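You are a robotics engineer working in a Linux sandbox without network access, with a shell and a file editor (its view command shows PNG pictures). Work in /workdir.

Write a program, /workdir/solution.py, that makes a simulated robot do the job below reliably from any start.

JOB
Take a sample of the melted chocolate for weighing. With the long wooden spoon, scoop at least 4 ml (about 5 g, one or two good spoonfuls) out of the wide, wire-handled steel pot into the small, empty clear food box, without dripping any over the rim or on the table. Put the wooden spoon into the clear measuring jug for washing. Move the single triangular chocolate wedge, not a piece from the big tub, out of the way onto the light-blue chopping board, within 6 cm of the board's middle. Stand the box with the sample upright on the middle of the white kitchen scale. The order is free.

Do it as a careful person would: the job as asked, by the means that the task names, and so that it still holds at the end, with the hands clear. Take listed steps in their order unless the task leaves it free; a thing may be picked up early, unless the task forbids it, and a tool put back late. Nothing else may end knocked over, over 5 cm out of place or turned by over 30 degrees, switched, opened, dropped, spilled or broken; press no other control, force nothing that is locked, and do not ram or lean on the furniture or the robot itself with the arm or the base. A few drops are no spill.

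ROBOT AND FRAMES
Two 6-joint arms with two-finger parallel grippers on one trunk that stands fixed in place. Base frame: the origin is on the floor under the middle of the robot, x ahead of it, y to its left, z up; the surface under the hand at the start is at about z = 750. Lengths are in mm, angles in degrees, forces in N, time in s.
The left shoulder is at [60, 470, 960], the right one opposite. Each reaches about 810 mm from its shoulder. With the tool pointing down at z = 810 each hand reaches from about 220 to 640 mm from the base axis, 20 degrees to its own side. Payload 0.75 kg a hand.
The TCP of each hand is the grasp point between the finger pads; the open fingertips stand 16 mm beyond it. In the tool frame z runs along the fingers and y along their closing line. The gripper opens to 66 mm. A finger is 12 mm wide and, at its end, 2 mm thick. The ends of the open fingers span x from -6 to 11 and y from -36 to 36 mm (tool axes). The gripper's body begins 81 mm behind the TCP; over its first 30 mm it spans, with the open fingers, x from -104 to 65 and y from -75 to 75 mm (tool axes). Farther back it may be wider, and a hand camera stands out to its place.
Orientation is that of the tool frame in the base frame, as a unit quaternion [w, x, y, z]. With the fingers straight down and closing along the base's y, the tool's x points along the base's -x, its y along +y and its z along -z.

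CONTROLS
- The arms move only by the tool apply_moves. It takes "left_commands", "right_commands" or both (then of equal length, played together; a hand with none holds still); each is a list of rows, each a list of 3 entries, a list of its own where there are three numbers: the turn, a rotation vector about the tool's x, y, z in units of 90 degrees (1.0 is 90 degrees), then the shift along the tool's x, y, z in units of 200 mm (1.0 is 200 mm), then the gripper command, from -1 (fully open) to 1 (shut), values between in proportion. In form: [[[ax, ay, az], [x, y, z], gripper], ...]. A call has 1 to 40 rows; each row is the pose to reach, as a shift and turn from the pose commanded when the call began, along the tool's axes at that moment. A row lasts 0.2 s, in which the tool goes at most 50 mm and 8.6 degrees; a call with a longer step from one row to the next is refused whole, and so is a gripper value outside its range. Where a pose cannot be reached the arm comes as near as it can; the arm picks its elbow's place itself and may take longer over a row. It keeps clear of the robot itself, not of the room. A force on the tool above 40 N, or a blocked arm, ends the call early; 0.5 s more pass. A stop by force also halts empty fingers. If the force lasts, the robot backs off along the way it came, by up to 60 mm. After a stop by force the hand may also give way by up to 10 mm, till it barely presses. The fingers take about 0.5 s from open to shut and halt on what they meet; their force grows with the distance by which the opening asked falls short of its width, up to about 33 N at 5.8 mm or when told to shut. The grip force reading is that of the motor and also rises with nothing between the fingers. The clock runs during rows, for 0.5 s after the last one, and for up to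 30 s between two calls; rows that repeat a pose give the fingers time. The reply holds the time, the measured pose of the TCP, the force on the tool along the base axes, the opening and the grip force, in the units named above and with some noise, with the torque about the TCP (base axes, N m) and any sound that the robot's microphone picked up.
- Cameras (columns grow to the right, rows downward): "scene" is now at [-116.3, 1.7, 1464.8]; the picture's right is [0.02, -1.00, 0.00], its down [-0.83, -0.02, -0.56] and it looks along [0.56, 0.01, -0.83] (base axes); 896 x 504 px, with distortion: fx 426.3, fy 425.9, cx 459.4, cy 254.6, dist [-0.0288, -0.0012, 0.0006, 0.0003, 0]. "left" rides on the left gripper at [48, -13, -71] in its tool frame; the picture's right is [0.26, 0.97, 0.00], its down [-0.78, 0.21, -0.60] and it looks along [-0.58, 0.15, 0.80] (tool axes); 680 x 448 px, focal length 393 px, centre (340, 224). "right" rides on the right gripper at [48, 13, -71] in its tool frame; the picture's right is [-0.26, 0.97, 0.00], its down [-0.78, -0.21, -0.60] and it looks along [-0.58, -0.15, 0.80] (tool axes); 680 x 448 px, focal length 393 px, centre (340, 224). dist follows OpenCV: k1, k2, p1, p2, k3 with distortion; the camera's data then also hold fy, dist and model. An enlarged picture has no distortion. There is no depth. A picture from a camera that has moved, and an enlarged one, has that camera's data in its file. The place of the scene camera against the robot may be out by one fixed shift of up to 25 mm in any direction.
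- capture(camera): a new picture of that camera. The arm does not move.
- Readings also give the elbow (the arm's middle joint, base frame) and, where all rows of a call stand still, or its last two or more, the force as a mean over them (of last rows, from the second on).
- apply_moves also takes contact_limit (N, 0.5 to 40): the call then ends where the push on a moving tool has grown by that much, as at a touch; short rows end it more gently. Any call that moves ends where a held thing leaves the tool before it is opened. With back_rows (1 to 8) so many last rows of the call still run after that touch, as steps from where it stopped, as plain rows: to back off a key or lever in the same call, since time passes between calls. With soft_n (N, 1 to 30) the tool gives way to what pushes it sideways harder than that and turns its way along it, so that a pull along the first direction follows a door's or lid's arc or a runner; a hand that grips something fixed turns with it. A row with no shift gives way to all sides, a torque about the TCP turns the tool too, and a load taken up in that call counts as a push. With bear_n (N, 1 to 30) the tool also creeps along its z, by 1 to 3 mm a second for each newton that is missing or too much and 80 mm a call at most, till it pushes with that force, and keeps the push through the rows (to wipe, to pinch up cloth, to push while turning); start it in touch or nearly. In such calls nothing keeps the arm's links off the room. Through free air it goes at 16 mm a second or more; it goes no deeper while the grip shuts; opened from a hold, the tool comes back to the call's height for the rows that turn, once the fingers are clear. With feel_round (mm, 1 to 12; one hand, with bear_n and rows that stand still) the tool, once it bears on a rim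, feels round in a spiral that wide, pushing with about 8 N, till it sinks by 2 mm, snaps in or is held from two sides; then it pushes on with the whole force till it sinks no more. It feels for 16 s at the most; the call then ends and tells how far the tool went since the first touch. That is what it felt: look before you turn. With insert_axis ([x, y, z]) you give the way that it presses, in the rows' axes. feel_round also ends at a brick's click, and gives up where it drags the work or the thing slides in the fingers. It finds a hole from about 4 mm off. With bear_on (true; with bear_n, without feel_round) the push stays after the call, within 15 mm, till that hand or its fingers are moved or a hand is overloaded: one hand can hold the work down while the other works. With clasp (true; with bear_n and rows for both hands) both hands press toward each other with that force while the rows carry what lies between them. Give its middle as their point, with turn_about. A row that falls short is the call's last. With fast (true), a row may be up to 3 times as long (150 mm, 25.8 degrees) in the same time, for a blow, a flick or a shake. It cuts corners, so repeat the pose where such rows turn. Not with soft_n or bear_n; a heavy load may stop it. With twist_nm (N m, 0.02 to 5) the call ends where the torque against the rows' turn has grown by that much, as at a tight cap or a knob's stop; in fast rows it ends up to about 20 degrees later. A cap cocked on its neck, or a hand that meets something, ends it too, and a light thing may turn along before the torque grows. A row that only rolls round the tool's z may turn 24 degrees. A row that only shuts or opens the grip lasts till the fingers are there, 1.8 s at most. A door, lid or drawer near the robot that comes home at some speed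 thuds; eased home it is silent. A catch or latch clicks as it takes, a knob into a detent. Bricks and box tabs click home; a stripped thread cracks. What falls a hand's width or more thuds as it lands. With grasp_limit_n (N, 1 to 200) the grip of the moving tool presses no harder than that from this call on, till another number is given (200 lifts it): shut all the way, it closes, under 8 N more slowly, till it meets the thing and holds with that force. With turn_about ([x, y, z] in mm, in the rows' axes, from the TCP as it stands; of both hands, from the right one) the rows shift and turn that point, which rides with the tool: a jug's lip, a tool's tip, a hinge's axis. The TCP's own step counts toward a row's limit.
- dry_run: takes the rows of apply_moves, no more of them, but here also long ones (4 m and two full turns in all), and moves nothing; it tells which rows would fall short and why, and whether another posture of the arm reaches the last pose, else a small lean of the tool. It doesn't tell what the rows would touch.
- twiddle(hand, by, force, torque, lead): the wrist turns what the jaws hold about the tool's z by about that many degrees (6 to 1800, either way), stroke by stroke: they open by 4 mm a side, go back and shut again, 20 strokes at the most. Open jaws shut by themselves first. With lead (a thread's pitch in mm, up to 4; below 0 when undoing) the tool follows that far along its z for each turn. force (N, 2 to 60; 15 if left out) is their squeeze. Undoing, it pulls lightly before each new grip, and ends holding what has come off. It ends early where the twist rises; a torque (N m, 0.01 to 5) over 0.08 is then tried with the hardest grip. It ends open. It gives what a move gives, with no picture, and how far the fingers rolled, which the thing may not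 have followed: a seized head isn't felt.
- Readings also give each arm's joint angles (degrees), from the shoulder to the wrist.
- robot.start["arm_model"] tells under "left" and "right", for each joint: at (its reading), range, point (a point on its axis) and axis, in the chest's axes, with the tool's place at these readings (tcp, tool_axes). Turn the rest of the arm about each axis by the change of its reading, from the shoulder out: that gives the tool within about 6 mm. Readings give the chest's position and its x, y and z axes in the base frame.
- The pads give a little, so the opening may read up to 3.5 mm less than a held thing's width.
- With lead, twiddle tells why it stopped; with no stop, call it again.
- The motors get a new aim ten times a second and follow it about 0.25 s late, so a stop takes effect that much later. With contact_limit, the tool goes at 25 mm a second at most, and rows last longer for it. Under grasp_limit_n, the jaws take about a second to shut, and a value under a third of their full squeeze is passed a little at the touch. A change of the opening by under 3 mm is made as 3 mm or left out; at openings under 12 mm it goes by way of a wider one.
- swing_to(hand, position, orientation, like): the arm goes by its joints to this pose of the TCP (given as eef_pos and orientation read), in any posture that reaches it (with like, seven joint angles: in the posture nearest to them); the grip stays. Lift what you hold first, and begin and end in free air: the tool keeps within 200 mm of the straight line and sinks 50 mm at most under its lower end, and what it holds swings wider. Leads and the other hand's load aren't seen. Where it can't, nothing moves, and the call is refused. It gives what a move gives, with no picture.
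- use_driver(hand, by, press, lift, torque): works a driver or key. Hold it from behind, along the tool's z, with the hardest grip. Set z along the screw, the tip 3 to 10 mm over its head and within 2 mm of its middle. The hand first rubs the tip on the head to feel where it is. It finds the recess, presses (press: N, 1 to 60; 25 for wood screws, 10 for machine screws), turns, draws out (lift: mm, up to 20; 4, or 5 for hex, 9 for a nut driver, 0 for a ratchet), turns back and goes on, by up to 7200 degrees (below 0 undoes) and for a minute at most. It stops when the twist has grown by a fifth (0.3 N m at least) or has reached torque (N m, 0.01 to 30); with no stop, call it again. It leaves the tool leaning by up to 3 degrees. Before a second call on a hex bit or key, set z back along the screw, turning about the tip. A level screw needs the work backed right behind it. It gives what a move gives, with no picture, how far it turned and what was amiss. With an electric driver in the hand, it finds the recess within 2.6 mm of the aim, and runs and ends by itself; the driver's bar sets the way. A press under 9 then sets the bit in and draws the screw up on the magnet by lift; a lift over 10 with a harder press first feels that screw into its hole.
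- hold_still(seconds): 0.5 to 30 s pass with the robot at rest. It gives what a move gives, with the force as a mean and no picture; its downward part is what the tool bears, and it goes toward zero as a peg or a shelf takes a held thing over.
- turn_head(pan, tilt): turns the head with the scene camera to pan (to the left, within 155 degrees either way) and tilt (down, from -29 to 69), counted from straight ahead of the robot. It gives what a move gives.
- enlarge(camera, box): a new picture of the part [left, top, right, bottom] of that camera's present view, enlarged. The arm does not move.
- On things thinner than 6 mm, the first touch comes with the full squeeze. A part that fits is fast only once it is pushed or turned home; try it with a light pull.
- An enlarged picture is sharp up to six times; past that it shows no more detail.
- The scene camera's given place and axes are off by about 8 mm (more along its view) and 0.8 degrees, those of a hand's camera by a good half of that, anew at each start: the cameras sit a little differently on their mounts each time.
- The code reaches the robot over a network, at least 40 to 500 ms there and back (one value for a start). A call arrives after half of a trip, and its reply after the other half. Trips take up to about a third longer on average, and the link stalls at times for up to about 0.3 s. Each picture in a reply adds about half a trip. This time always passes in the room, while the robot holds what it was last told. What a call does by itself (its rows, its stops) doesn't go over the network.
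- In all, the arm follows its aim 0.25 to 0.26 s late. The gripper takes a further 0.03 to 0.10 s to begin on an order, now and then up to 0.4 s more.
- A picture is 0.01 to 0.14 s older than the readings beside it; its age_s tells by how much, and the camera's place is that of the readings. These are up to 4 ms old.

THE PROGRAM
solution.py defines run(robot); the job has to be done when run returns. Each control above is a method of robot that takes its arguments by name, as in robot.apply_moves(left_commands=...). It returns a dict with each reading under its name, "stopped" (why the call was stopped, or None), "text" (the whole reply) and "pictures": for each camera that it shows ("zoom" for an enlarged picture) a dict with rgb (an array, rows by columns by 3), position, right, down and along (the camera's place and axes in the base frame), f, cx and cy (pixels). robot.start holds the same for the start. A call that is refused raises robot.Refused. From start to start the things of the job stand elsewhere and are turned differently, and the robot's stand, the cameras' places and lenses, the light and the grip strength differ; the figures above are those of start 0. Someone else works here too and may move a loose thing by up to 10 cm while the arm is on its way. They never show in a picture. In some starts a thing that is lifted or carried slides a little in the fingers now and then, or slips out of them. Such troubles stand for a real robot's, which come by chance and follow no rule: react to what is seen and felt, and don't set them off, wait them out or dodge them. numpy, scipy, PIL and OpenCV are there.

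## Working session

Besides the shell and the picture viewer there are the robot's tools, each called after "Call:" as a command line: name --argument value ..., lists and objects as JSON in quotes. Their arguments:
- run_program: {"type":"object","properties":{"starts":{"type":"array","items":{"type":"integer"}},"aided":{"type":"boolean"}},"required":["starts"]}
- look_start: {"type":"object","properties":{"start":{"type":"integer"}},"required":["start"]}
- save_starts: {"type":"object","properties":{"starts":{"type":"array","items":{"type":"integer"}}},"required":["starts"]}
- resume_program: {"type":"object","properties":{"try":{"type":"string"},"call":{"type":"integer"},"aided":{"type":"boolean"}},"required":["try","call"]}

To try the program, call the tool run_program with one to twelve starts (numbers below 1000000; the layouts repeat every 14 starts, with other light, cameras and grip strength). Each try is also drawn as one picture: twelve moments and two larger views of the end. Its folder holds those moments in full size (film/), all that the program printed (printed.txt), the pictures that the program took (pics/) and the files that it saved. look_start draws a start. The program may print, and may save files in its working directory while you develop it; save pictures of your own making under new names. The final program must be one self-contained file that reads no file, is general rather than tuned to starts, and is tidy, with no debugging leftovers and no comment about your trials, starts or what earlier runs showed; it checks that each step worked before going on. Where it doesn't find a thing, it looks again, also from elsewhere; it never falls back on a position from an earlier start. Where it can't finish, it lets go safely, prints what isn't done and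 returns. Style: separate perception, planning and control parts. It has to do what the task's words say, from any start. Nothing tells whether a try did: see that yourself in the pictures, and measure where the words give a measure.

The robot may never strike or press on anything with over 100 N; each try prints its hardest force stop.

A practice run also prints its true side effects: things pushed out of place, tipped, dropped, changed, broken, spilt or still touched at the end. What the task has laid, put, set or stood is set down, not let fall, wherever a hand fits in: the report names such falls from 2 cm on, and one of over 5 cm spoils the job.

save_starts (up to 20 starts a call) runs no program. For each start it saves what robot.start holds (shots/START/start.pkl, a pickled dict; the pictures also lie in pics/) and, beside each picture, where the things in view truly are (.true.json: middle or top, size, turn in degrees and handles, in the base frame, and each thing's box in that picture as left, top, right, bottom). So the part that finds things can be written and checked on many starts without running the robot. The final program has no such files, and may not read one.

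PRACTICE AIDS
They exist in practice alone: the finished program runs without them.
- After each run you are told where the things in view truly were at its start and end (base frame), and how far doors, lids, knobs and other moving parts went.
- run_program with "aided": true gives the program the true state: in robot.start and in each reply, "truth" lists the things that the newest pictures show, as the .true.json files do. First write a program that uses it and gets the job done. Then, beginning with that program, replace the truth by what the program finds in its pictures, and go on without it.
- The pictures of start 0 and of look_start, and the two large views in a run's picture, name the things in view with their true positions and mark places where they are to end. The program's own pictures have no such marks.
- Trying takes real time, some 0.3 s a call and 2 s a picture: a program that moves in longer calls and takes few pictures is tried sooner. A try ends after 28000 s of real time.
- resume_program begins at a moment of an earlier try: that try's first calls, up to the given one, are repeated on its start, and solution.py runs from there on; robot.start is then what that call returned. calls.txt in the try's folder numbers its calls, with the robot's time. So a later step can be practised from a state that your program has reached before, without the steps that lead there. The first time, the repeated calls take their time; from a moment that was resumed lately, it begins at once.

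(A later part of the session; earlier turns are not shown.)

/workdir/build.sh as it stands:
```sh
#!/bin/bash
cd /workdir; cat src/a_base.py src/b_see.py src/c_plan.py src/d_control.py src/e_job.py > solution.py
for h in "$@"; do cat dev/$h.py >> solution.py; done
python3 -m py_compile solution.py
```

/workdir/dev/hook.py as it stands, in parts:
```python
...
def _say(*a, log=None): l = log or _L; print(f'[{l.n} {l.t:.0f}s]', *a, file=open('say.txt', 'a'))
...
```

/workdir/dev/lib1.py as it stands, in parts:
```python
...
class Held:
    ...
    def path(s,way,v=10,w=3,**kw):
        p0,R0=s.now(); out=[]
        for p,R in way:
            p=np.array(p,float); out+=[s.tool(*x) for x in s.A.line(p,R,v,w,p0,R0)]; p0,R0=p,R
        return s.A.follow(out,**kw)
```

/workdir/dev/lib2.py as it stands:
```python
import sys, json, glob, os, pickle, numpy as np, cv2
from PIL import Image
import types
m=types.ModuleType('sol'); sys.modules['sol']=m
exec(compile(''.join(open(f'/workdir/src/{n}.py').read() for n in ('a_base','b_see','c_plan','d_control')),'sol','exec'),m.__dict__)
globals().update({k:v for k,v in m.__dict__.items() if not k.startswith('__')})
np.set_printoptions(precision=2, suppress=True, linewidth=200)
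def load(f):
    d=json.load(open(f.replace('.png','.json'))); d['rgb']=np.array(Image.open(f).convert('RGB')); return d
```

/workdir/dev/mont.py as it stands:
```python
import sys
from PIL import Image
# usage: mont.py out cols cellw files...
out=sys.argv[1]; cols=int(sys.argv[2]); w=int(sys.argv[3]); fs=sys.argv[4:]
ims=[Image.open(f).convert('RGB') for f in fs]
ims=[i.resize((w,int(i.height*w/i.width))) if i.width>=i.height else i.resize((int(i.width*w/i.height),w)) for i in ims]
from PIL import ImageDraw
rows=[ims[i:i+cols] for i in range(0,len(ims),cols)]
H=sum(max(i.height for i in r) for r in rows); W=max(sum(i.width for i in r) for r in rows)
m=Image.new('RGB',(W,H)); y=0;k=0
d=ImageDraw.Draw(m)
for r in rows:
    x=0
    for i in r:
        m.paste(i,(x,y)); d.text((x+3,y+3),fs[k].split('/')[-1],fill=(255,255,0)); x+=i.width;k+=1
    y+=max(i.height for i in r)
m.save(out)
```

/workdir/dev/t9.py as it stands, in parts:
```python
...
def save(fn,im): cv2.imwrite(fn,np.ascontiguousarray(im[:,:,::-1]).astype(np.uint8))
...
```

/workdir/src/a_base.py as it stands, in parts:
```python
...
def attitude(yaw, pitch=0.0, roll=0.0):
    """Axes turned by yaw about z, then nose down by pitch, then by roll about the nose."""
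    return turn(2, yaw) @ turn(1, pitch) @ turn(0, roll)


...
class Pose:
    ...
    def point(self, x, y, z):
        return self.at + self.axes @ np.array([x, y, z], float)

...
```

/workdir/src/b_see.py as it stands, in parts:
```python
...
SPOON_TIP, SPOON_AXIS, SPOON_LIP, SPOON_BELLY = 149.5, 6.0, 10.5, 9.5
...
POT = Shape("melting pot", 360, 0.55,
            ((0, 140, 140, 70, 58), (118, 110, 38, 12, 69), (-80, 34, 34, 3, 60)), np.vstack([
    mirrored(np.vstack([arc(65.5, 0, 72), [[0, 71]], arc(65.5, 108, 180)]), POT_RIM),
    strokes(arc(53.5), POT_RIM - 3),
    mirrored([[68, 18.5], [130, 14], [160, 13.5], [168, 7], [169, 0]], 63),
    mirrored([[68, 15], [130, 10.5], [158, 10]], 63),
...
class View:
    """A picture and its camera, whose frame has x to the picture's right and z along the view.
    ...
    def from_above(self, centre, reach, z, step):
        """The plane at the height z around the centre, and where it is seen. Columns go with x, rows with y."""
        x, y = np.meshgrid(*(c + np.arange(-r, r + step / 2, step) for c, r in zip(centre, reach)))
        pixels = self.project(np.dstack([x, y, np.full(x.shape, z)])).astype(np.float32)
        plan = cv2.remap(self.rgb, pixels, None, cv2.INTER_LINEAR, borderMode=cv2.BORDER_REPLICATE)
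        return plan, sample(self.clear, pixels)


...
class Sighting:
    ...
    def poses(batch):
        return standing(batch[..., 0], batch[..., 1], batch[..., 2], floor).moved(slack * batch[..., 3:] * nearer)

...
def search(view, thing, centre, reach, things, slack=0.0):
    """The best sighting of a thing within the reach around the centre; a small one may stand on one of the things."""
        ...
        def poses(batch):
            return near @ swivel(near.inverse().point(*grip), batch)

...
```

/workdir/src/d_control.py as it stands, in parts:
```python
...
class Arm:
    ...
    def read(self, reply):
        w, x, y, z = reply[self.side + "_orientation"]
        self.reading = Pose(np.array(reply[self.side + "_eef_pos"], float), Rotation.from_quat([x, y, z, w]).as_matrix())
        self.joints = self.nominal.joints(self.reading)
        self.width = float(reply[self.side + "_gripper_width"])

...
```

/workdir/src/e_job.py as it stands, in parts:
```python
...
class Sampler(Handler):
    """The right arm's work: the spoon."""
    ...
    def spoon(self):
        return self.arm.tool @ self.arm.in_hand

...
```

View /tmp/m.png

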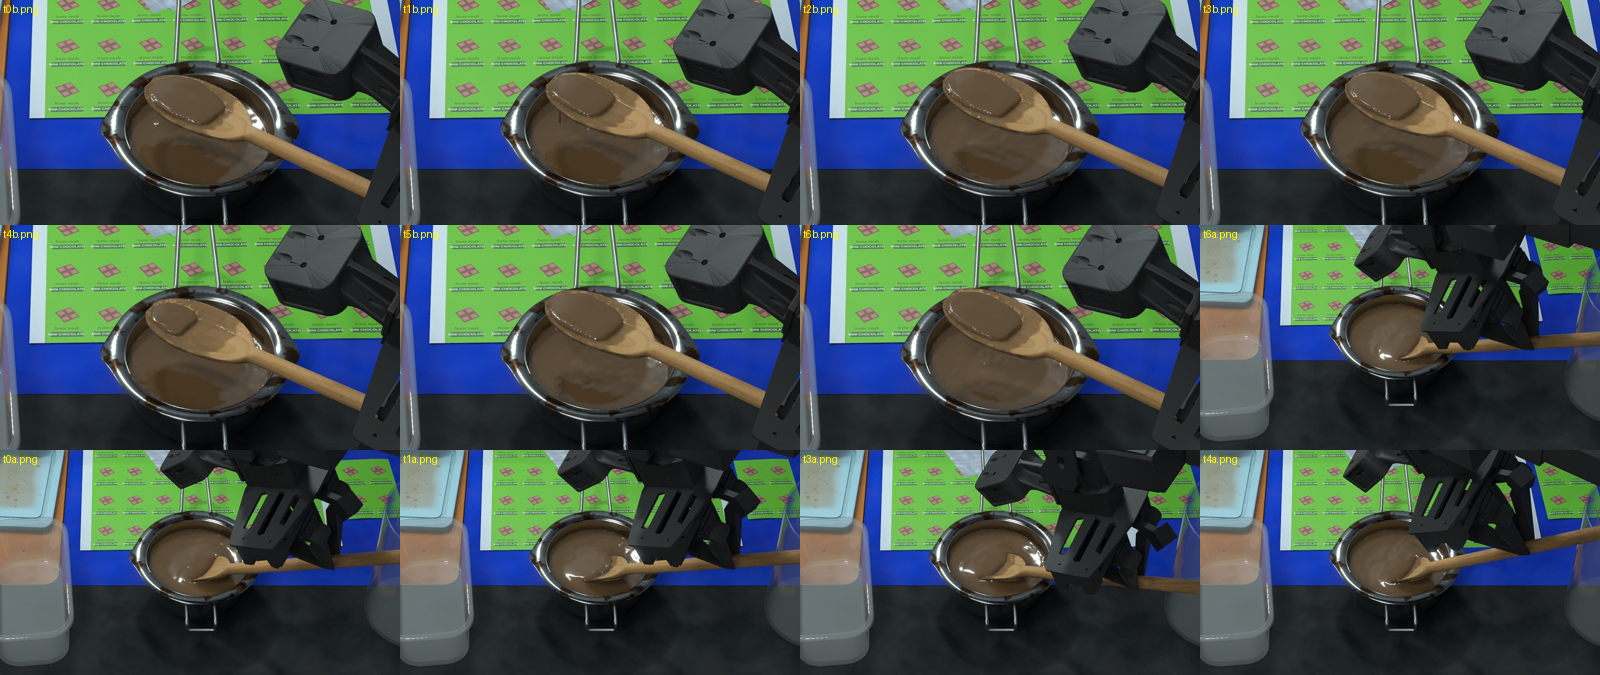

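```bash
cd /workdir; cat > dev/deep.py <<'E'

_g = Sampler.guide
def _guide(s, poses, step):
    _g(s, poses, step); now = s.spoon(); tip = attitude(now.yaw).T @ (now.point(SPOON_TIP, 0, 6) - s.things[POT].at)
    if tip[2] < 30: _say('deep', tip, round(now.pitch, 1), 'roll', round(np.degrees(np.arcsin(now.axes[2, 1]))))
Sampler.guide = _guide
E
./build.sh hook; timeout 500 python3 dev/replay.py runs/021_start25 deep | grep -E "deep|PUDD|TROU|div" | cut -c1-200 | head -14; cat > /tmp/t.py <<'E'
exec(open('/workdir/dev/lib2.py').read())
out=[]
for r,n,c in (('021_start25','116',(368,-48)),('021_start25','146',(368,-48)),('023_start15','007',(505,-35)),('021_start25','008',(368,-48)),('019_start15','034',(505,-35)),('021_start14','038',(399,-110))):
    f=f'/workdir/runs/{r}/pics/{n}_zoom.png'
    if not os.path.exists(f): continue
    v=View(load(f)); s=search(v,POT,c,(50,50),{},slack=12); p,_=v.from_above(s.pose.at[:2],(75,75),s.pose.at[2]+54,0.4); print(r,n,s.score,s.pose.at,v.camera.at)
    p=p[::-1,::-1].transpose(1,0,2).astype(np.uint8).copy(); cv2.circle(p,(187,187),int(53.5/.4),(255,0,255),1); out.append(p)
Image.fromarray(np.hstack(out)).save('/tmp/m.png')
E
python3 /tmp/t.py
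```

```text
[97 146s] deep [32.6 -2.9  7.5] 36.0 roll 0
[115 185s] PUDDLE 1738.0
[122 194s] deep [30.8 -0.8  8.4] 35.9 roll 0
[141 234s] PUDDLE 1631.5
[148 243s] deep [30.9 -0.8  7.4] 36.2 roll 0
[166 282s] PUDDLE 1627.0
[173 291s] deep [30.4 -1.3  7.1] 36.2 roll 0
[191 331s] PUDDLE 1633.5
[198 340s] deep [31.1  1.6  6.9] 36.0 roll 0
[199 343s] TROUBLE Trouble('the right arm was stopped: stopped in row 8 (right hand): the held thing left the tool; the commanded pose is now the measured one') ['add_spoonful', 'scoop', '_guide', 'gu
[207 352s] TROUBLE Trouble('no free way to free the spoon') ['add_spoonful', 'take_spoon', 'spoon_shift', 'easiest'] {'spoon': ([352.0, -85.0, 804.0], 39.0, 21), 'wedge': ([593.0, 205.0, 769.0], -106.
[210 352s] TROUBLE Trouble('no free way to free the spoon') ['add_spoonful', 'take_spoon', 'spoon_shift', 'easiest'] {'spoon': ([352.0, -85.0, 804.0], 39.0, 21), 'wedge': ([593.0, 205.0, 769.0], -106.
[213 352s] TROUBLE Trouble('no free way to free the spoon') ['add_spoonful', 'take_spoon', 'spoon_shift', 'easiest'] {'spoon': ([352.0, -85.0, 804.0], 39.0, 21), 'wedge': ([593.0, 205.0, 769.0], -106.
[216 352s] TROUBLE Trouble('no free way to free the spoon') ['spoon_to_jug', 'take_spoon', 'spoon_shift', 'easiest'] {'spoon': ([352.0, -85.0, 804.0], 39.0, 21), 'wedge': ([593.0, 205.0, 769.0], -106.
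021_start25 116 0.8703018440324438 [412.76  -9.45 750.69] [-114.6   -0.2 1466.5]
021_start25 146 0.8699446189530418 [411.51  -9.53 752.08] [-114.6   -0.2 1466.5]
023_start15 007 0.7821751465761577 [520.87 -36.47 744.38] [-114.7    0.1 1466.4]
021_start25 008 0.8490791039143207 [410.94  -9.48 752.39] [-114.6   -0.2 1466.5]
019_start15 034 0.8596231818724867 [504.77 -35.61 759.42] [-114.5    0.  1466.6]
021_start14 038 0.9356684534825344 [438.92 -76.76 749.8 ] [-114.6   -0.2 1466.5]
```

View /tmp/m.png

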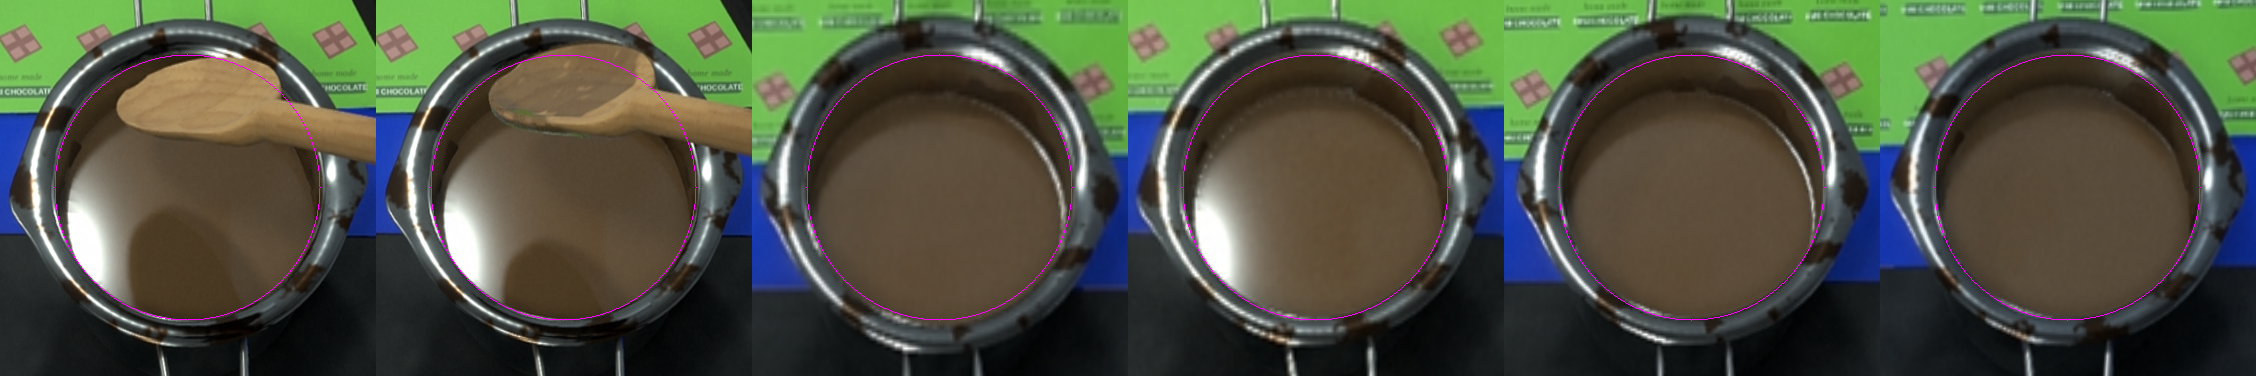

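```bash
cd /workdir; cat > dev/deep.py <<'E'

_g = Sampler.guide
def _guide(s, poses, step):
    _g(s, poses, step); now = s.spoon(); f = lambda p: attitude(now.yaw).T @ (p.point(SPOON_TIP, 0, 6) - s.things[POT].at); tip = f(now)
    if tip[2] < 30 or len(poses) > 3: _say('deep', tip, round(now.pitch, 1), 'plan', f(poses[-1]), round(poses[-1].pitch), 'lag', s.arm.lag[:, 1:3].T.ravel())
Sampler.guide = _guide
E
timeout 280 python3 dev/replay.py runs/023_start15 exp2 deep | grep -E "deep|div" | cut -c1-200 | head -20; python3 dev/mont.py /tmp/m.png 4 400 $(ls /workdir/runs/023_start15/pics/*zoom.png | sed -n '11,40p' | awk 'NR%4==1'); ls /workdir/runs/023_start15/pics/*zoom.png | wc -l
```

```text
[44 74s] deep [29.8 -0.1  8. ] 36.3 plan [31.   0.2 13. ] 36 lag [0.1 1.3 0.  1.2]
[46 77s] deep [39.4  0.6 60.3] 4.5 plan [42.  -0.2 74. ] 3 lag [ 0.4  2.1 -0.2  1.1]
[54 98s] deep [31.8  2.9 13.2] 35.8 plan [31.  -0.2 13. ] 36 lag [ 0.4  2.2 -0.3  0.6]
[57 106s] deep [40.8 -0.2 70.2] 3.5 plan [42.  -0.1 74. ] 3 lag [ 0.5  2.4 -0.3  0.6]
[65 126s] deep [31.6  2.2  5.5] 36.0 plan [31.  -0.1  9. ] 36 lag [ 0.4  2.5 -0.1  1. ]
[67 130s] deep [41.9 -0.1 73.5] 3.3 plan [42.  -0.4 74. ] 3 lag [ 0.4  2.5 -0.2  0.9]
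[75 151s] deep [42.   1.5 16.5] 26.6 plan [43.  -0.2 22. ] 26 lag [ 0.2  2.6 -0.3  1.3]
[77 154s] deep [42.2 -0.4 75.5] 3.0 plan [42. -0. 74.] 3 lag [ 0.2  2.6 -0.4  1.3]
[85 174s] deep [23.8  1.   4.2] 42.2 plan [24. -0.  6.] 42 lag [ 0.2  2.5 -0.4  1.3]
[87 179s] deep [41.  -0.3 73.6] 3.4 plan [42.  -0.2 74. ] 3 lag [ 0.2  2.5 -0.4  1.2]
[95 200s] deep [34.2  0.9  4.6] 31.5 plan [37.  0. 12.] 31 lag [ 0.8  3.  -0.7  0.4]
[97 204s] deep [41.2 -1.5 76.4] 2.9 plan [42.   0.1 74. ] 3 lag [ 0.6  2.8 -0.6  0.5]
[105 225s] deep [28.8  0.7 -1.1] 36.6 plan [31.   0.1  4. ] 36 lag [ 0.4  2.6 -0.3  1.2]
[107 229s] deep [40.6  0.9 74.5] 3.0 plan [42.  -0.3 74. ] 3 lag [ 0.3  2.4 -0.1  1.3]
41
```

View /tmp/m.png

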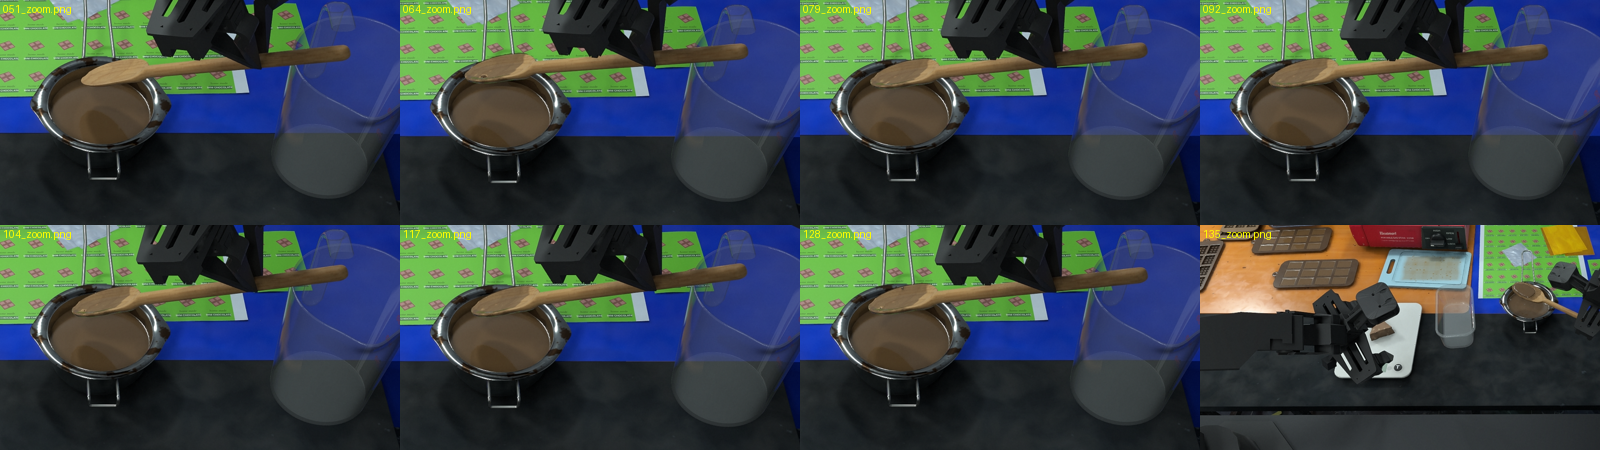

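```bash
cd /workdir; wc -l src/*.py dev/*.py; cat build.sh; cat src/a_base.py
```

```text
   115 src/a_base.py
   415 src/b_see.py
   330 src/c_plan.py
   276 src/d_control.py
   471 src/e_job.py
    23 dev/cal0.py
     6 dev/deep.py
     9 dev/draw.py
    21 dev/exp1.py
    21 dev/exp2.py
    70 dev/hook.py
    91 dev/lib0.py
    54 dev/lib1.py
     9 dev/lib2.py
    17 dev/mont.py
     4 dev/nosample.py
     2 dev/nowedge.py
    20 dev/ps.py
    31 dev/replay.py
    58 dev/simplan.py
    12 dev/t1.py
    30 dev/t2.py
    19 dev/t3.py
     9 dev/t4.py
     9 dev/t5.py
    15 dev/t6.py
    28 dev/t7.py
    55 dev/t8.py
    32 dev/t9.py
    24 dev/viz.py
  2276 total
#!/bin/bash
cd /workdir; cat src/a_base.py src/b_see.py src/c_plan.py src/d_control.py src/e_job.py > solution.py
for h in "$@"; do cat dev/$h.py >> solution.py; done
python3 -m py_compile solution.py
"""Takes a sample of melted chocolate for weighing.

Parts: geometry, perception, planning, control, the job. Lengths are in mm, angles in degrees.
"""
from dataclasses import dataclass

import cv2
import numpy as np
from scipy.optimize import least_squares
from scipy.spatial.transform import Rotation

# ----------------------------------------------------------------------------------------------
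# Geometry
# ----------------------------------------------------------------------------------------------

TABLE = 750.0
UP = np.array([0.0, 0.0, 1.0])
FINGERS_DOWN = np.diag([-1.0, 1.0, -1.0])


class Trouble(Exception):
    """A step did not work."""


def turn(axis, angle):
    """Rotation matrices about the axis 0, 1 or 2, for one angle or an array of them."""
    angle = np.radians(np.asarray(angle, float))
    i, j = (axis + 1) % 3, (axis + 2) % 3
    out = np.zeros(angle.shape + (3, 3))
    out[..., axis, axis] = 1
    out[..., i, i] = out[..., j, j] = np.cos(angle)
    out[..., j, i] = np.sin(angle)
    out[..., i, j] = -np.sin(angle)
    return out


def attitude(yaw, pitch=0.0, roll=0.0):
    """Axes turned by yaw about z, then nose down by pitch, then by roll about the nose."""
    return turn(2, yaw) @ turn(1, pitch) @ turn(0, roll)


def from_rotvec(vector):
    return Rotation.from_rotvec(vector, degrees=True).as_matrix()


def to_rotvec(axes):
    return Rotation.from_matrix(axes).as_rotvec(degrees=True)


def wrap(angle):
    return (angle + 180.0) % 360.0 - 180.0


def heading(vector):
    return float(np.degrees(np.arctan2(vector[1], vector[0])))


def unit(vectors):
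    return vectors / (np.linalg.norm(vectors, axis=-1, keepdims=True) + 1e-9)


@dataclass(frozen=True, eq=False)
class Pose:
    """A frame: its origin and, as columns, its axes. Both may be stacks of many."""
    at: np.ndarray
    axes: np.ndarray

    def __matmul__(self, inner):
        return Pose(self.at + (self.axes @ inner.at[..., None])[..., 0], self.axes @ inner.axes)

    def inverse(self):
        back = np.swapaxes(self.axes, -1, -2)
        return Pose(-(back @ self.at[..., None])[..., 0], back)

    def place(self, points):
        """Points of this frame (N by 3) in the outer frame."""
        return np.asarray(points, float) @ np.swapaxes(self.axes, -1, -2) + self.at[..., None, :]

    def point(self, x, y, z):
        return self.at + self.axes @ np.array([x, y, z], float)

    def moved(self, shift):
        return Pose(self.at + shift, self.axes)

    def toward(self, other, part):
        spin = from_rotvec(part * to_rotvec(self.axes.T @ other.axes))
        return Pose(self.at + part * (other.at - self.at), self.axes @ spin)

    def gap(self, other):
        """Distance and angle to the other pose."""
        return (float(np.linalg.norm(other.at - self.at)),
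                float(np.linalg.norm(to_rotvec(self.axes.T @ other.axes))))

    def miss(self, other):
        """The shift and the turn from this pose to the other, along this one's axes."""
        step = self.inverse() @ other
        return np.r_[step.at, to_rotvec(step.axes)]

    @property
    def yaw(self):
        return heading(self.axes[:, 0])

    @property
    def pitch(self):
        return float(-np.degrees(np.arcsin(self.axes[2, 0])))


LEVEL = Pose(np.zeros(3), np.eye(3))


def standing(x, y, yaw, z=TABLE):
    """The pose of a thing that stands level."""
    return Pose(np.stack(np.broadcast_arrays(x, y, z), -1).astype(float), turn(2, yaw))
```

```bash
cd /workdir; sed -n 1,420p src/b_see.py
```

```text
# ----------------------------------------------------------------------------------------------
# Perception: the things' outlines are fitted to the edges in the pictures
# ----------------------------------------------------------------------------------------------

def pieces_of(line):
    """The pieces (N, 2, 3) between the points of a line."""
    return np.stack([line[:-1], line[1:]], 1)


def strokes(corners, z, closed=True, step=4.0):
    """Short pieces along a polygon at the height z."""
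    corners = np.asarray(corners, float)
    if closed:
        corners = np.vstack([corners, corners[:1]])
    run = np.r_[0, np.cumsum(np.linalg.norm(np.diff(corners, axis=0), axis=1))]
    marks = np.linspace(0, run[-1], max(2, int(run[-1] / step) + 1))
    return pieces_of(np.stack([np.interp(marks, run, corners[:, 0]), np.interp(marks, run, corners[:, 1]),
                               np.full(len(marks), float(z))], 1))


def arc(radius, first=0.0, last=360.0, centre=(0.0, 0.0)):
    angles = np.radians(np.linspace(first, last, 2 + int(abs(last - first) / 6)))
    return np.stack([np.cos(angles), np.sin(angles)], 1) * radius + centre


def rounded(length, width, radius, centre=(0.0, 0.0)):
    inner = np.array([length, width]) / 2 - radius
    signs = ((1, 1), (-1, 1), (-1, -1), (1, -1))
    return np.vstack([arc(radius, 90 * k, 90 * k + 90, inner * sign + centre) for k, sign in enumerate(signs)])


def mirrored(corners, z, step=4.0):
    """An open line and its mirror image across the x axis."""
    corners = np.asarray(corners, float)
    return np.vstack([strokes(corners, z, False, step), strokes(corners * [1, -1], z, False, step)])


@dataclass(frozen=True, eq=False)
class Shape:
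    """A thing in its own frame, whose origin lies on what the thing stands on.

    edges are what a camera sees of it. solids are the upright rounded blocks that enclose it:
    middle x, length, width, corner radius, height. period is the turn after which it looks the same.
    """
    name: str
    period: float
    least_score: float
    solids: tuple
    edges: np.ndarray

    @property
    def radius(self):
        return float(np.linalg.norm(self.edges[..., :2], axis=-1).max())


STRAY = 115.0  # how far a thing is first looked for around its last place
SCALE_TOP, BOARD_TOP, WEDGE_TOP, BOX_RIM, POT_RIM, JUG_RIM = 18.0, 8.0, 23.0, 60.0, 57.0, 144.0
WEDGE_CORNERS = np.array([[33.0, 12.7], [-27.0, 16.7], [-6.0, -29.4]])
SPOON_TIP, SPOON_AXIS, SPOON_LIP, SPOON_BELLY = 149.5, 6.0, 10.5, 9.5
SPOON_BOWL, SPOON_BOWL_HALF = 107.0, np.array([42.4, 24.0])

SCALE = Shape("kitchen scale", 360, 0.8, ((0, 220, 170, 19, 21),), np.vstack([
    strokes(rounded(221, 170, 19), SCALE_TOP - 1),
    strokes(rounded(25, 61, 1, (-85.5, 0.5)), SCALE_TOP),
    strokes(arc(9.5, centre=(-86, -54.5)), SCALE_TOP + 2)]))
BOARD = Shape("chopping board", 360, 0.75, ((0, 146, 260, 14, 8),), np.vstack([
    strokes(rounded(146, 236, 14, (1, 12)), BOARD_TOP),
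    strokes(rounded(126, 191, 12, (2, -1)), BOARD_TOP),
    strokes(rounded(60, 14, 6.9, (2, 110.5)), BOARD_TOP)]))
BOX = Shape("food box", 180, 0.62, ((0, 162, 90, 25, 61),), np.vstack([
    strokes(rounded(162, 90, 25), BOX_RIM),
    strokes(rounded(153, 81, 21), BOX_RIM),
    strokes(rounded(143, 72, 20), 1)]))
POT = Shape("melting pot", 360, 0.55,
            ((0, 140, 140, 70, 58), (118, 110, 38, 12, 69), (-80, 34, 34, 3, 60)), np.vstack([
    mirrored(np.vstack([arc(65.5, 0, 72), [[0, 71]], arc(65.5, 108, 180)]), POT_RIM),
    strokes(arc(53.5), POT_RIM - 3),
    mirrored([[68, 18.5], [130, 14], [160, 13.5], [168, 7], [169, 0]], 63),
    mirrored([[68, 15], [130, 10.5], [158, 10]], 63),
    mirrored([[-68, 16], [-92, 16]], POT_RIM)]))
JUG = Shape("measuring jug", 360, 0.55,
            ((0, 122, 122, 61, 145), (70, 64, 28, 8, 145), (-55, 34, 30, 14, 145)), np.vstack([
    mirrored(np.vstack([arc(59.5, 0, 140), [[-69, 7], [-71, 0]]]), JUG_RIM),
    mirrored([[55, 11], [82, 11]], JUG_RIM - 5),
    strokes(arc(49.5), 2)]))
SPOON = Shape("wooden spoon", 360, 0.9, ((0, 299, 14, 7, 13), (107, 85, 48, 24, 16)), np.vstack([
    strokes(arc(SPOON_BOWL_HALF, -160, 160, (SPOON_BOWL, 0)), SPOON_LIP, False),
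    mirrored([[60, 5.4], [-146, 6.3], [-SPOON_TIP, 0]], SPOON_AXIS)]))
WEDGE = Shape("chocolate wedge", 360, 0.85, ((0, 66, 66, 33, 23),), strokes(WEDGE_CORNERS, WEDGE_TOP, step=2))


def edge_field(rgb, noise=2.5):
    """Each pixel's edge as (cos, sin) of twice its direction, scaled by its local contrast."""
    smooth = cv2.GaussianBlur(rgb, (0, 0), 1.0)
    gx = cv2.Sobel(smooth, cv2.CV_32F, 1, 0, scale=1 / 8)
    gy = cv2.Sobel(smooth, cv2.CV_32F, 0, 1, scale=1 / 8)
    xx, yy, xy = (gx * gx).sum(2), (gy * gy).sum(2), (gx * gy).sum(2)
    around = cv2.GaussianBlur(xx + yy, (0, 0), 2.5)
    return np.dstack([yy - xx, -2 * xy]) / (0.5 * (xx + yy + around) + noise ** 2)[..., None]


def doubled(vectors):
    x, y = vectors[..., 0], vectors[..., 1]
    return np.stack([x * x - y * y, 2 * x * y], -1) / (x * x + y * y + 1e-9)[..., None]


def sample(image, pixels):
    flat = pixels.reshape(-1, pixels.shape[-2], 2).astype(np.float32)
    return cv2.remap(image, flat, None, cv2.INTER_LINEAR).reshape(pixels.shape[:-1] + image.shape[2:])


class View:
    """A picture and its camera, whose frame has x to the picture's right and z along the view.

    fix is the motion from where the camera is said to be to where it is.
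    """

    def __init__(self, picture, fix=LEVEL):
        self.rgb = np.ascontiguousarray(np.asarray(picture["rgb"], np.float32)[..., :3])
        self.camera = fix @ Pose(np.array(picture["position"], float),
                                 np.array([picture["right"], picture["down"], picture["along"]], float).T)
        self.focal = np.array([picture["f"], picture.get("fy", picture["f"])], float)
        self.centre = np.array([picture["cx"], picture["cy"]], float)
        self.radial = np.array(picture.get("dist", (0.0, 0.0))[:2], float)
        self.clear = np.ones(self.rgb.shape[:2], np.float32)
        self.fields = {}

    def project(self, points):
        local = (points - self.camera.at) @ self.camera.axes
        flat = local[..., :2] / np.maximum(local[..., 2:], 1.0)
        if self.radial.any():
            square = np.minimum((flat ** 2).sum(-1, keepdims=True), 3.0)
            flat = flat * (1 + self.radial[0] * square + self.radial[1] * square ** 2)
        return self.centre + self.focal * flat

    def pixel_size(self, point):
        return float(np.linalg.norm(point - self.camera.at) / self.focal[0])

    def hide(self, balls, margin):
        """Marks what lies behind the balls (x, y, z, radius) as not to be seen."""
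        for ball in balls:
            if (ball[:3] - self.camera.at) @ self.camera.axes[:, 2] > ball[3] + margin:
                u, v = np.clip(self.project(ball[:3]), -9999, 9999).astype(int)
                cv2.circle(self.clear, (int(u), int(v)), int((ball[3] + margin) / self.pixel_size(ball[:3])), 0, -1)
        self.fields = {}

    def shows(self, pieces):
        return sample(self.clear, self.project(pieces.mean(-2))) > 0.5

    def field(self, blur):
        """The edge field, blurred by about that many pixels."""
        level = 0 if blur < 0.7 else 1 + int(np.round(2 * np.log2(max(blur, 1.0))))
        if level not in self.fields:
            if level == 0:
                self.fields[0] = edge_field(self.rgb) * self.clear[..., None]
            else:
                sigma = 2 ** ((level - 1) / 2)
                self.fields[level] = cv2.GaussianBlur(self.field(0), (0, 0), sigma) * np.hypot(1, sigma / 1.6)
        return self.fields[level]

    def support(self, pieces, blur=0.0):
        """How well the picture's edges follow each of the pieces (..., N, 2, 3)."""
        ends = self.project(pieces.reshape(-1, 3)).reshape(pieces.shape[:-1] + (2,))
        first, last = ends[..., 0, :], ends[..., 1, :]
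        return (sample(self.field(blur), (first + last) / 2) * doubled(last - first)).sum(-1)

    def from_above(self, centre, reach, z, step):
        """The plane at the height z around the centre, and where it is seen. Columns go with x, rows with y."""
        x, y = np.meshgrid(*(c + np.arange(-r, r + step / 2, step) for c, r in zip(centre, reach)))
        pixels = self.project(np.dstack([x, y, np.full(x.shape, z)])).astype(np.float32)
        plan = cv2.remap(self.rgb, pixels, None, cv2.INTER_LINEAR, borderMode=cv2.BORDER_REPLICATE)
        return plan, sample(self.clear, pixels)


def placed(edges, pose):
    points = pose.place(edges.reshape(-1, 3))
    return points.reshape(points.shape[:-2] + edges.shape)


def all_edges(things):
    return np.vstack([placed(thing.edges, pose) for thing, pose in things.items()])


def climb(merit, first, spread, rounds=10, count=120):
    """Cross-entropy search; merit(candidates, narrowing) rates a batch of parameter vectors."""
    rng = np.random.default_rng(0)
    mean, cover = np.array(first, float), np.diag(np.square(spread, dtype=float))
    for k in range(rounds):
        draws = rng.multivariate_normal(np.zeros(len(mean)), cover, count // 2, method="cholesky")
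        batch = mean + np.vstack([draws, -draws])
        best = batch[np.argsort(merit(batch, 0.72 ** k))[-count // 6:]]
        cover = 0.7 * np.cov(best.T) + 0.3 * cover
        mean = best.mean(0)
    return mean


def best_fit(merit, spread, draws=3000, starts=4):
    """The best parameters around zero, from the likeliest of many draws. Returns them and their merit."""
    spread = np.asarray(spread, float)

    def weighed(batch, narrowing):
        return merit(batch, narrowing) - 0.006 * np.square(batch / spread).sum(1)

    batch = np.random.default_rng(0).normal(size=(draws, len(spread))) * spread
    rating = np.concatenate([weighed(part, 1.5) for part in np.array_split(batch, 1 + draws // 500)])
    fits = np.array([climb(weighed, first, 0.4 * spread, 12, 100) for first in batch[np.argsort(rating)[-starts:]]])
    best = fits[np.argmax(weighed(fits, 0.0))]
    return best, float(merit(best[None], 0.0)[0])


def candidates(view, thing, centre, reach, floor, count=6, cell=3.0):
    """The likeliest places (x, y, yaw) of a thing's middle within the reach around the centre."""
    half = int(thing.radius / cell) + 2
    cells = np.ceil(np.asarray(reach) / cell).astype(int) + half
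    middles, runs = thing.edges.mean(1), thing.edges[:, 1] - thing.edges[:, 0]
    levels = np.round(middles[:, 2] / 6)
    layers = []
    for level in np.unique(levels):
        own = levels == level
        plan, seen = view.from_above(centre, cells * cell, floor + middles[own, 2].mean(), cell / 3)
        field = edge_field(plan) * seen[..., None]
        layers.append((own, cv2.split(cv2.GaussianBlur(field, (0, 0), 2.0)[::3, ::3].astype(np.float32))))
    best = best_yaw = None
    for yaw in np.arange(0, thing.period, min(8.0, np.degrees(1.5 * cell / thing.radius))):
        spin = turn(2, yaw).T
        spots = np.round((middles @ spin)[:, :2] / cell).astype(int) + half
        weights = doubled(runs @ spin)
        total = 0
        for own, channels in layers:
            for k, channel in enumerate(channels):
                kernel = np.zeros((2 * half + 1,) * 2, np.float32)
                np.add.at(kernel, (spots[own, 1], spots[own, 0]), weights[own, k])
                total = total + cv2.matchTemplate(channel, kernel, cv2.TM_CCORR)
        if best is None:
            best, best_yaw = total, np.zeros(total.shape)
        best_yaw[total > best] = yaw
        best = np.maximum(best, total)
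    rows, columns = np.nonzero(best == cv2.dilate(best, np.ones((7, 7), np.uint8)))
    order = np.argsort(-best[rows, columns])[:count]
    corner = np.asarray(centre[:2]) - (cells - half) * cell
    return [(corner[0] + cell * c, corner[1] + cell * r, best_yaw[r, c])
            for r, c in zip(rows[order], columns[order])]


@dataclass(frozen=True, eq=False)
class Sighting:
    """A pose, how well the picture bears it out, and how much of the thing is in sight there."""
    pose: Pose
    score: float
    seen: float


def sighting_at(view, thing, pose, least_seen=0.5):
    pieces = placed(thing.edges, pose)
    seen = float(view.shows(pieces).mean())
    return Sighting(pose, float(view.support(pieces, 0.6 / view.pixel_size(pose.at)).mean() / max(seen, least_seen)), seen)


def settle_outline(view, thing, guess, floor, slack=0.0):
    """Fits a thing near the guess (x, y, yaw). With slack, it may lie that much nearer or farther."""
    start = np.array([guess[0], guess[1], floor])
    blur = 2.0 / view.pixel_size(start)
    nearer = (view.camera.at - start) / (view.camera.at[2] - floor)

    def poses(batch):
        return standing(batch[..., 0], batch[..., 1], batch[..., 2], floor).moved(slack * batch[..., 3:] * nearer)

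    def merit(batch, narrowing):
        return view.support(placed(thing.edges, poses(batch)), blur * narrowing).mean(-1)

    best = climb(merit, (*guess, 0.0), [3, 3, np.degrees(3 / thing.radius), 1], 11 if slack else 7, 60)
    return sighting_at(view, thing, poses(best))


def floor_under(point, things):
    """The height of what lies under a point: the scale, the board or the table."""
    for support, top in ((SCALE, SCALE_TOP), (BOARD, BOARD_TOP)):
        if support in things:
            local = things[support].inverse().point(point[0], point[1], TABLE)
            if np.all(np.abs(local[:2]) < np.array(support.solids[0][1:3]) / 2):
                return TABLE + top
    return TABLE


def is_brown(view, points):
    red, _, blue = sample(view.rgb, view.project(points)).T + 1
    return 0.12 < np.median(np.log(red / blue)) < 0.76


def search(view, thing, centre, reach, things, slack=0.0):
    """The best sighting of a thing within the reach around the centre; a small one may stand on one of the things."""
    supports, rough = (things, TABLE + SCALE_TOP / 2) if thing in (WEDGE, BOX) else ({}, TABLE)
    fits = []
    for x, y, yaw in candidates(view, thing, centre[:2], reach, rough):
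        floor = floor_under((x, y), supports)
        x, y = (x, y) + (view.camera.at[:2] - (x, y)) * (floor - rough) / (view.camera.at[2] - rough)
        fit = settle_outline(view, thing, (x, y, yaw), floor, slack)
        if thing is not WEDGE or is_brown(view, fit.pose.place(WEDGE.edges[:, 0] * [0.6, 0.6, 1])):
            fits.append(fit)
    return max(fits, key=lambda fit: fit.score, default=Sighting(LEVEL, 0.0, 0.0))


def track(view, thing, things, within):
    """The pose of one of the things: as it was unless it is seen elsewhere, None if it is gone."""
    pose = things[thing]
    old = sighting_at(view, thing, pose, 0.05)
    if old.seen > 0.6 and old.score > 1.25 * thing.least_score:
        return pose
    new = search(view, thing, pose.at, (STRAY, STRAY), things)
    if new.score >= thing.least_score and new.score > old.score + 0.15 and (old.seen > 0.2 or new.seen > 0.8):
        turned = abs(wrap((new.pose.yaw - pose.yaw) * 360 / thing.period)) * thing.period / 360
        return new.pose if new.pose.gap(pose)[0] > within or turned > 10 + within else pose
    return None if old.seen > 0.3 and old.score < 0.55 * thing.least_score else pose


def swivel(pivot, batch):
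    """Motions from rows of a shift and a turn about the pivot."""
    spin = from_rotvec(batch[..., 3:])
    return Pose(pivot + batch[..., :3] - spin @ pivot, spin)


def camera_error(view, pivot, pieces, spread, blur):
    """The motion that brings a camera to where it truly is, from known edges in its picture, and a score."""
    pieces = pieces[view.shows(pieces)]
    if len(pieces) < 20:
        return LEVEL, 0.0
    pieces = pieces[::1 + len(pieces) // 260]

    def merit(batch, narrowing):
        return view.support(placed(pieces, swivel(pivot, batch).inverse()), blur * max(narrowing, 0.16)).mean(-1)

    best, score = best_fit(merit, spread)
    return swivel(pivot, best), score


def spoon_outline(eye):
    """The edges of the spoon in its own frame, as they show to an eye at that place of the frame."""
    half, middle = np.r_[SPOON_BOWL_HALF, SPOON_BELLY], np.array([SPOON_BOWL, 0, SPOON_LIP])
    sight = unit((eye - middle) / half)
    level = unit(np.cross(sight, UP))
    belly = pieces_of(arc(1.0, 0, 180) @ [level, np.cross(sight, level)])
    belly = belly[(belly[:, 0, 2] < -0.3) & (belly[:, 0, 0] > -0.85)]
    bowl = np.vstack([pieces_of(arc(1.0, -160, 160) @ np.eye(3)[:2]), belly])
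    bowl[..., 2] += 0.09 * bowl[..., 0] - 0.18 * bowl[..., 0] ** 2
    flat = np.vstack([mirrored([[58, 5.6], [-144, 6.1]], 0, 6), strokes(arc(6.1, 110, 250, (-144.3, 0)), 0, False, 0.9)])
    across = unit(np.cross([1, 0, 0], eye - SPOON_AXIS * UP))
    return np.vstack([bowl * half + middle, flat[..., :2] @ [[1, 0, 0], across] + SPOON_AXIS * UP])


def held_spoon(view, expected, grip, spread):
    """The spoon near the expected pose, turning about the grip."""
    def fit(near, solve):
        edges = spoon_outline(near.inverse().point(*view.camera.at))
        shown = view.shows(placed(edges, near))
        if shown.mean() < 0.25:
            return Sighting(near, 0.0, float(shown.mean()))

        def poses(batch):
            return near @ swivel(near.inverse().point(*grip), batch)

        def merit(batch, narrowing):
            return view.support(placed(edges[shown], poses(batch)), 4.0 * max(narrowing, 0.15) / view.pixel_size(grip)).mean(-1)

        best, score = solve(merit)
        return Sighting(poses(best), score, float(shown.mean()))

    rough = fit(expected, lambda merit: best_fit(merit, spread, 5000, 6))
    return fit(rough.pose, lambda merit: best_fit(lambda batch, narrowing: merit(batch, 0.4 * narrowing),
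                                                  (3, 3, 3, 3, 1.5, 1.5), 1500, 3))


def spoon_gauges(view, spoon):
    """What a picture tells of the spoon's pose: functions of a pose that are zero for the true one, with their noise."""
    def gauge(spots, signs, lengthwise, noise):
        ray = unit(spoon.point(*spots[0]) - view.camera.at)
        across = unit(np.cross(ray, spoon.axes[:, 0]))
        way = np.cross(across, ray) if lengthwise else across
        return lambda pose: signs @ (pose.place(spots) - spoon.place(spots)) @ way, noise

    bowl, butt = [(SPOON_BOWL - 12, 0, SPOON_LIP - 2)], [(-SPOON_TIP, 0, SPOON_AXIS)]
    sides = [(SPOON_BOWL, side * SPOON_BOWL_HALF[1], SPOON_LIP) for side in (-1, 1)]
    shown = view.shows(spoon.place([bowl[0], butt[0]])[:, None])
    return [gauge(bowl, [1], False, 0.8 if shown[0] else 3), gauge(bowl, [1], True, 1.2 if shown[0] else 8),
            gauge(butt, [1], False, 1.8), gauge(butt, [1], True, 2.5 if shown[1] else 30),
            gauge(sides, [1, -1], False, 3 if shown[0] else 30)]


def leaning_spoon_score(view, jug, bearing):
    """How clearly the spoon's handle rises from the jug's floor over its rim, near the bearing."""
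    def merit(batch, narrowing):
        around = turn(2, bearing + batch[:, 0])
        tip = jug.at + (around @ (np.tanh(batch[:, 1:4]) * [20, 25, 2] + [-22, 0, 6])[..., None])[..., 0]
        axis = unit(jug.at + around[..., 0] * (52 + batch[:, 4:]) + JUG_RIM * UP - tip)
        line = tip[:, None] + np.arange(130, 2 * SPOON_TIP - 5, 6)[:, None] * axis[:, None]
        across = SPOON_AXIS * unit(np.cross(axis, view.camera.at - tip))[:, None]
        pieces = np.concatenate([np.stack([side[:, :-1], side[:, 1:]], 2) for side in (line - across, line + across)], 1)
        return view.support(pieces, 4.0 * max(narrowing, 0.15) / view.pixel_size(jug.at)).mean(-1)

    return best_fit(merit, (60, 1, 1, 1, 4))[1]


def puddle_area(view, box):
    """The area in square mm of the largest patch on the box's floor that is darker and browner than the rest."""
    x, y = np.meshgrid(np.arange(-70, 70.5), np.arange(-36, 36.5))
    pixels = view.project(box.place(np.dstack([x, y, np.full(x.shape, 3.0)])))
    red, green, blue = np.moveaxis(sample(cv2.GaussianBlur(view.rgb, (0, 0), 1.0), pixels) + 1, -1, 0)
    brown = np.log(red / blue)
    wet = (green < 0.9 * np.percentile(green, 60)) & (brown > np.percentile(brown, 30) + 0.17)
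    wet = (wet & (sample(view.clear, pixels) > 0.5)).astype(np.uint8)
    for operation, size in ((cv2.MORPH_OPEN, 5), (cv2.MORPH_CLOSE, 11)):
        wet = cv2.morphologyEx(wet, operation, cv2.getStructuringElement(cv2.MORPH_ELLIPSE, (size, size)))
    outlines, _ = cv2.findContours(wet, cv2.RETR_EXTERNAL, cv2.CHAIN_APPROX_SIMPLE)
    return max((cv2.contourArea(outline) for outline in outlines), default=0.0)
```

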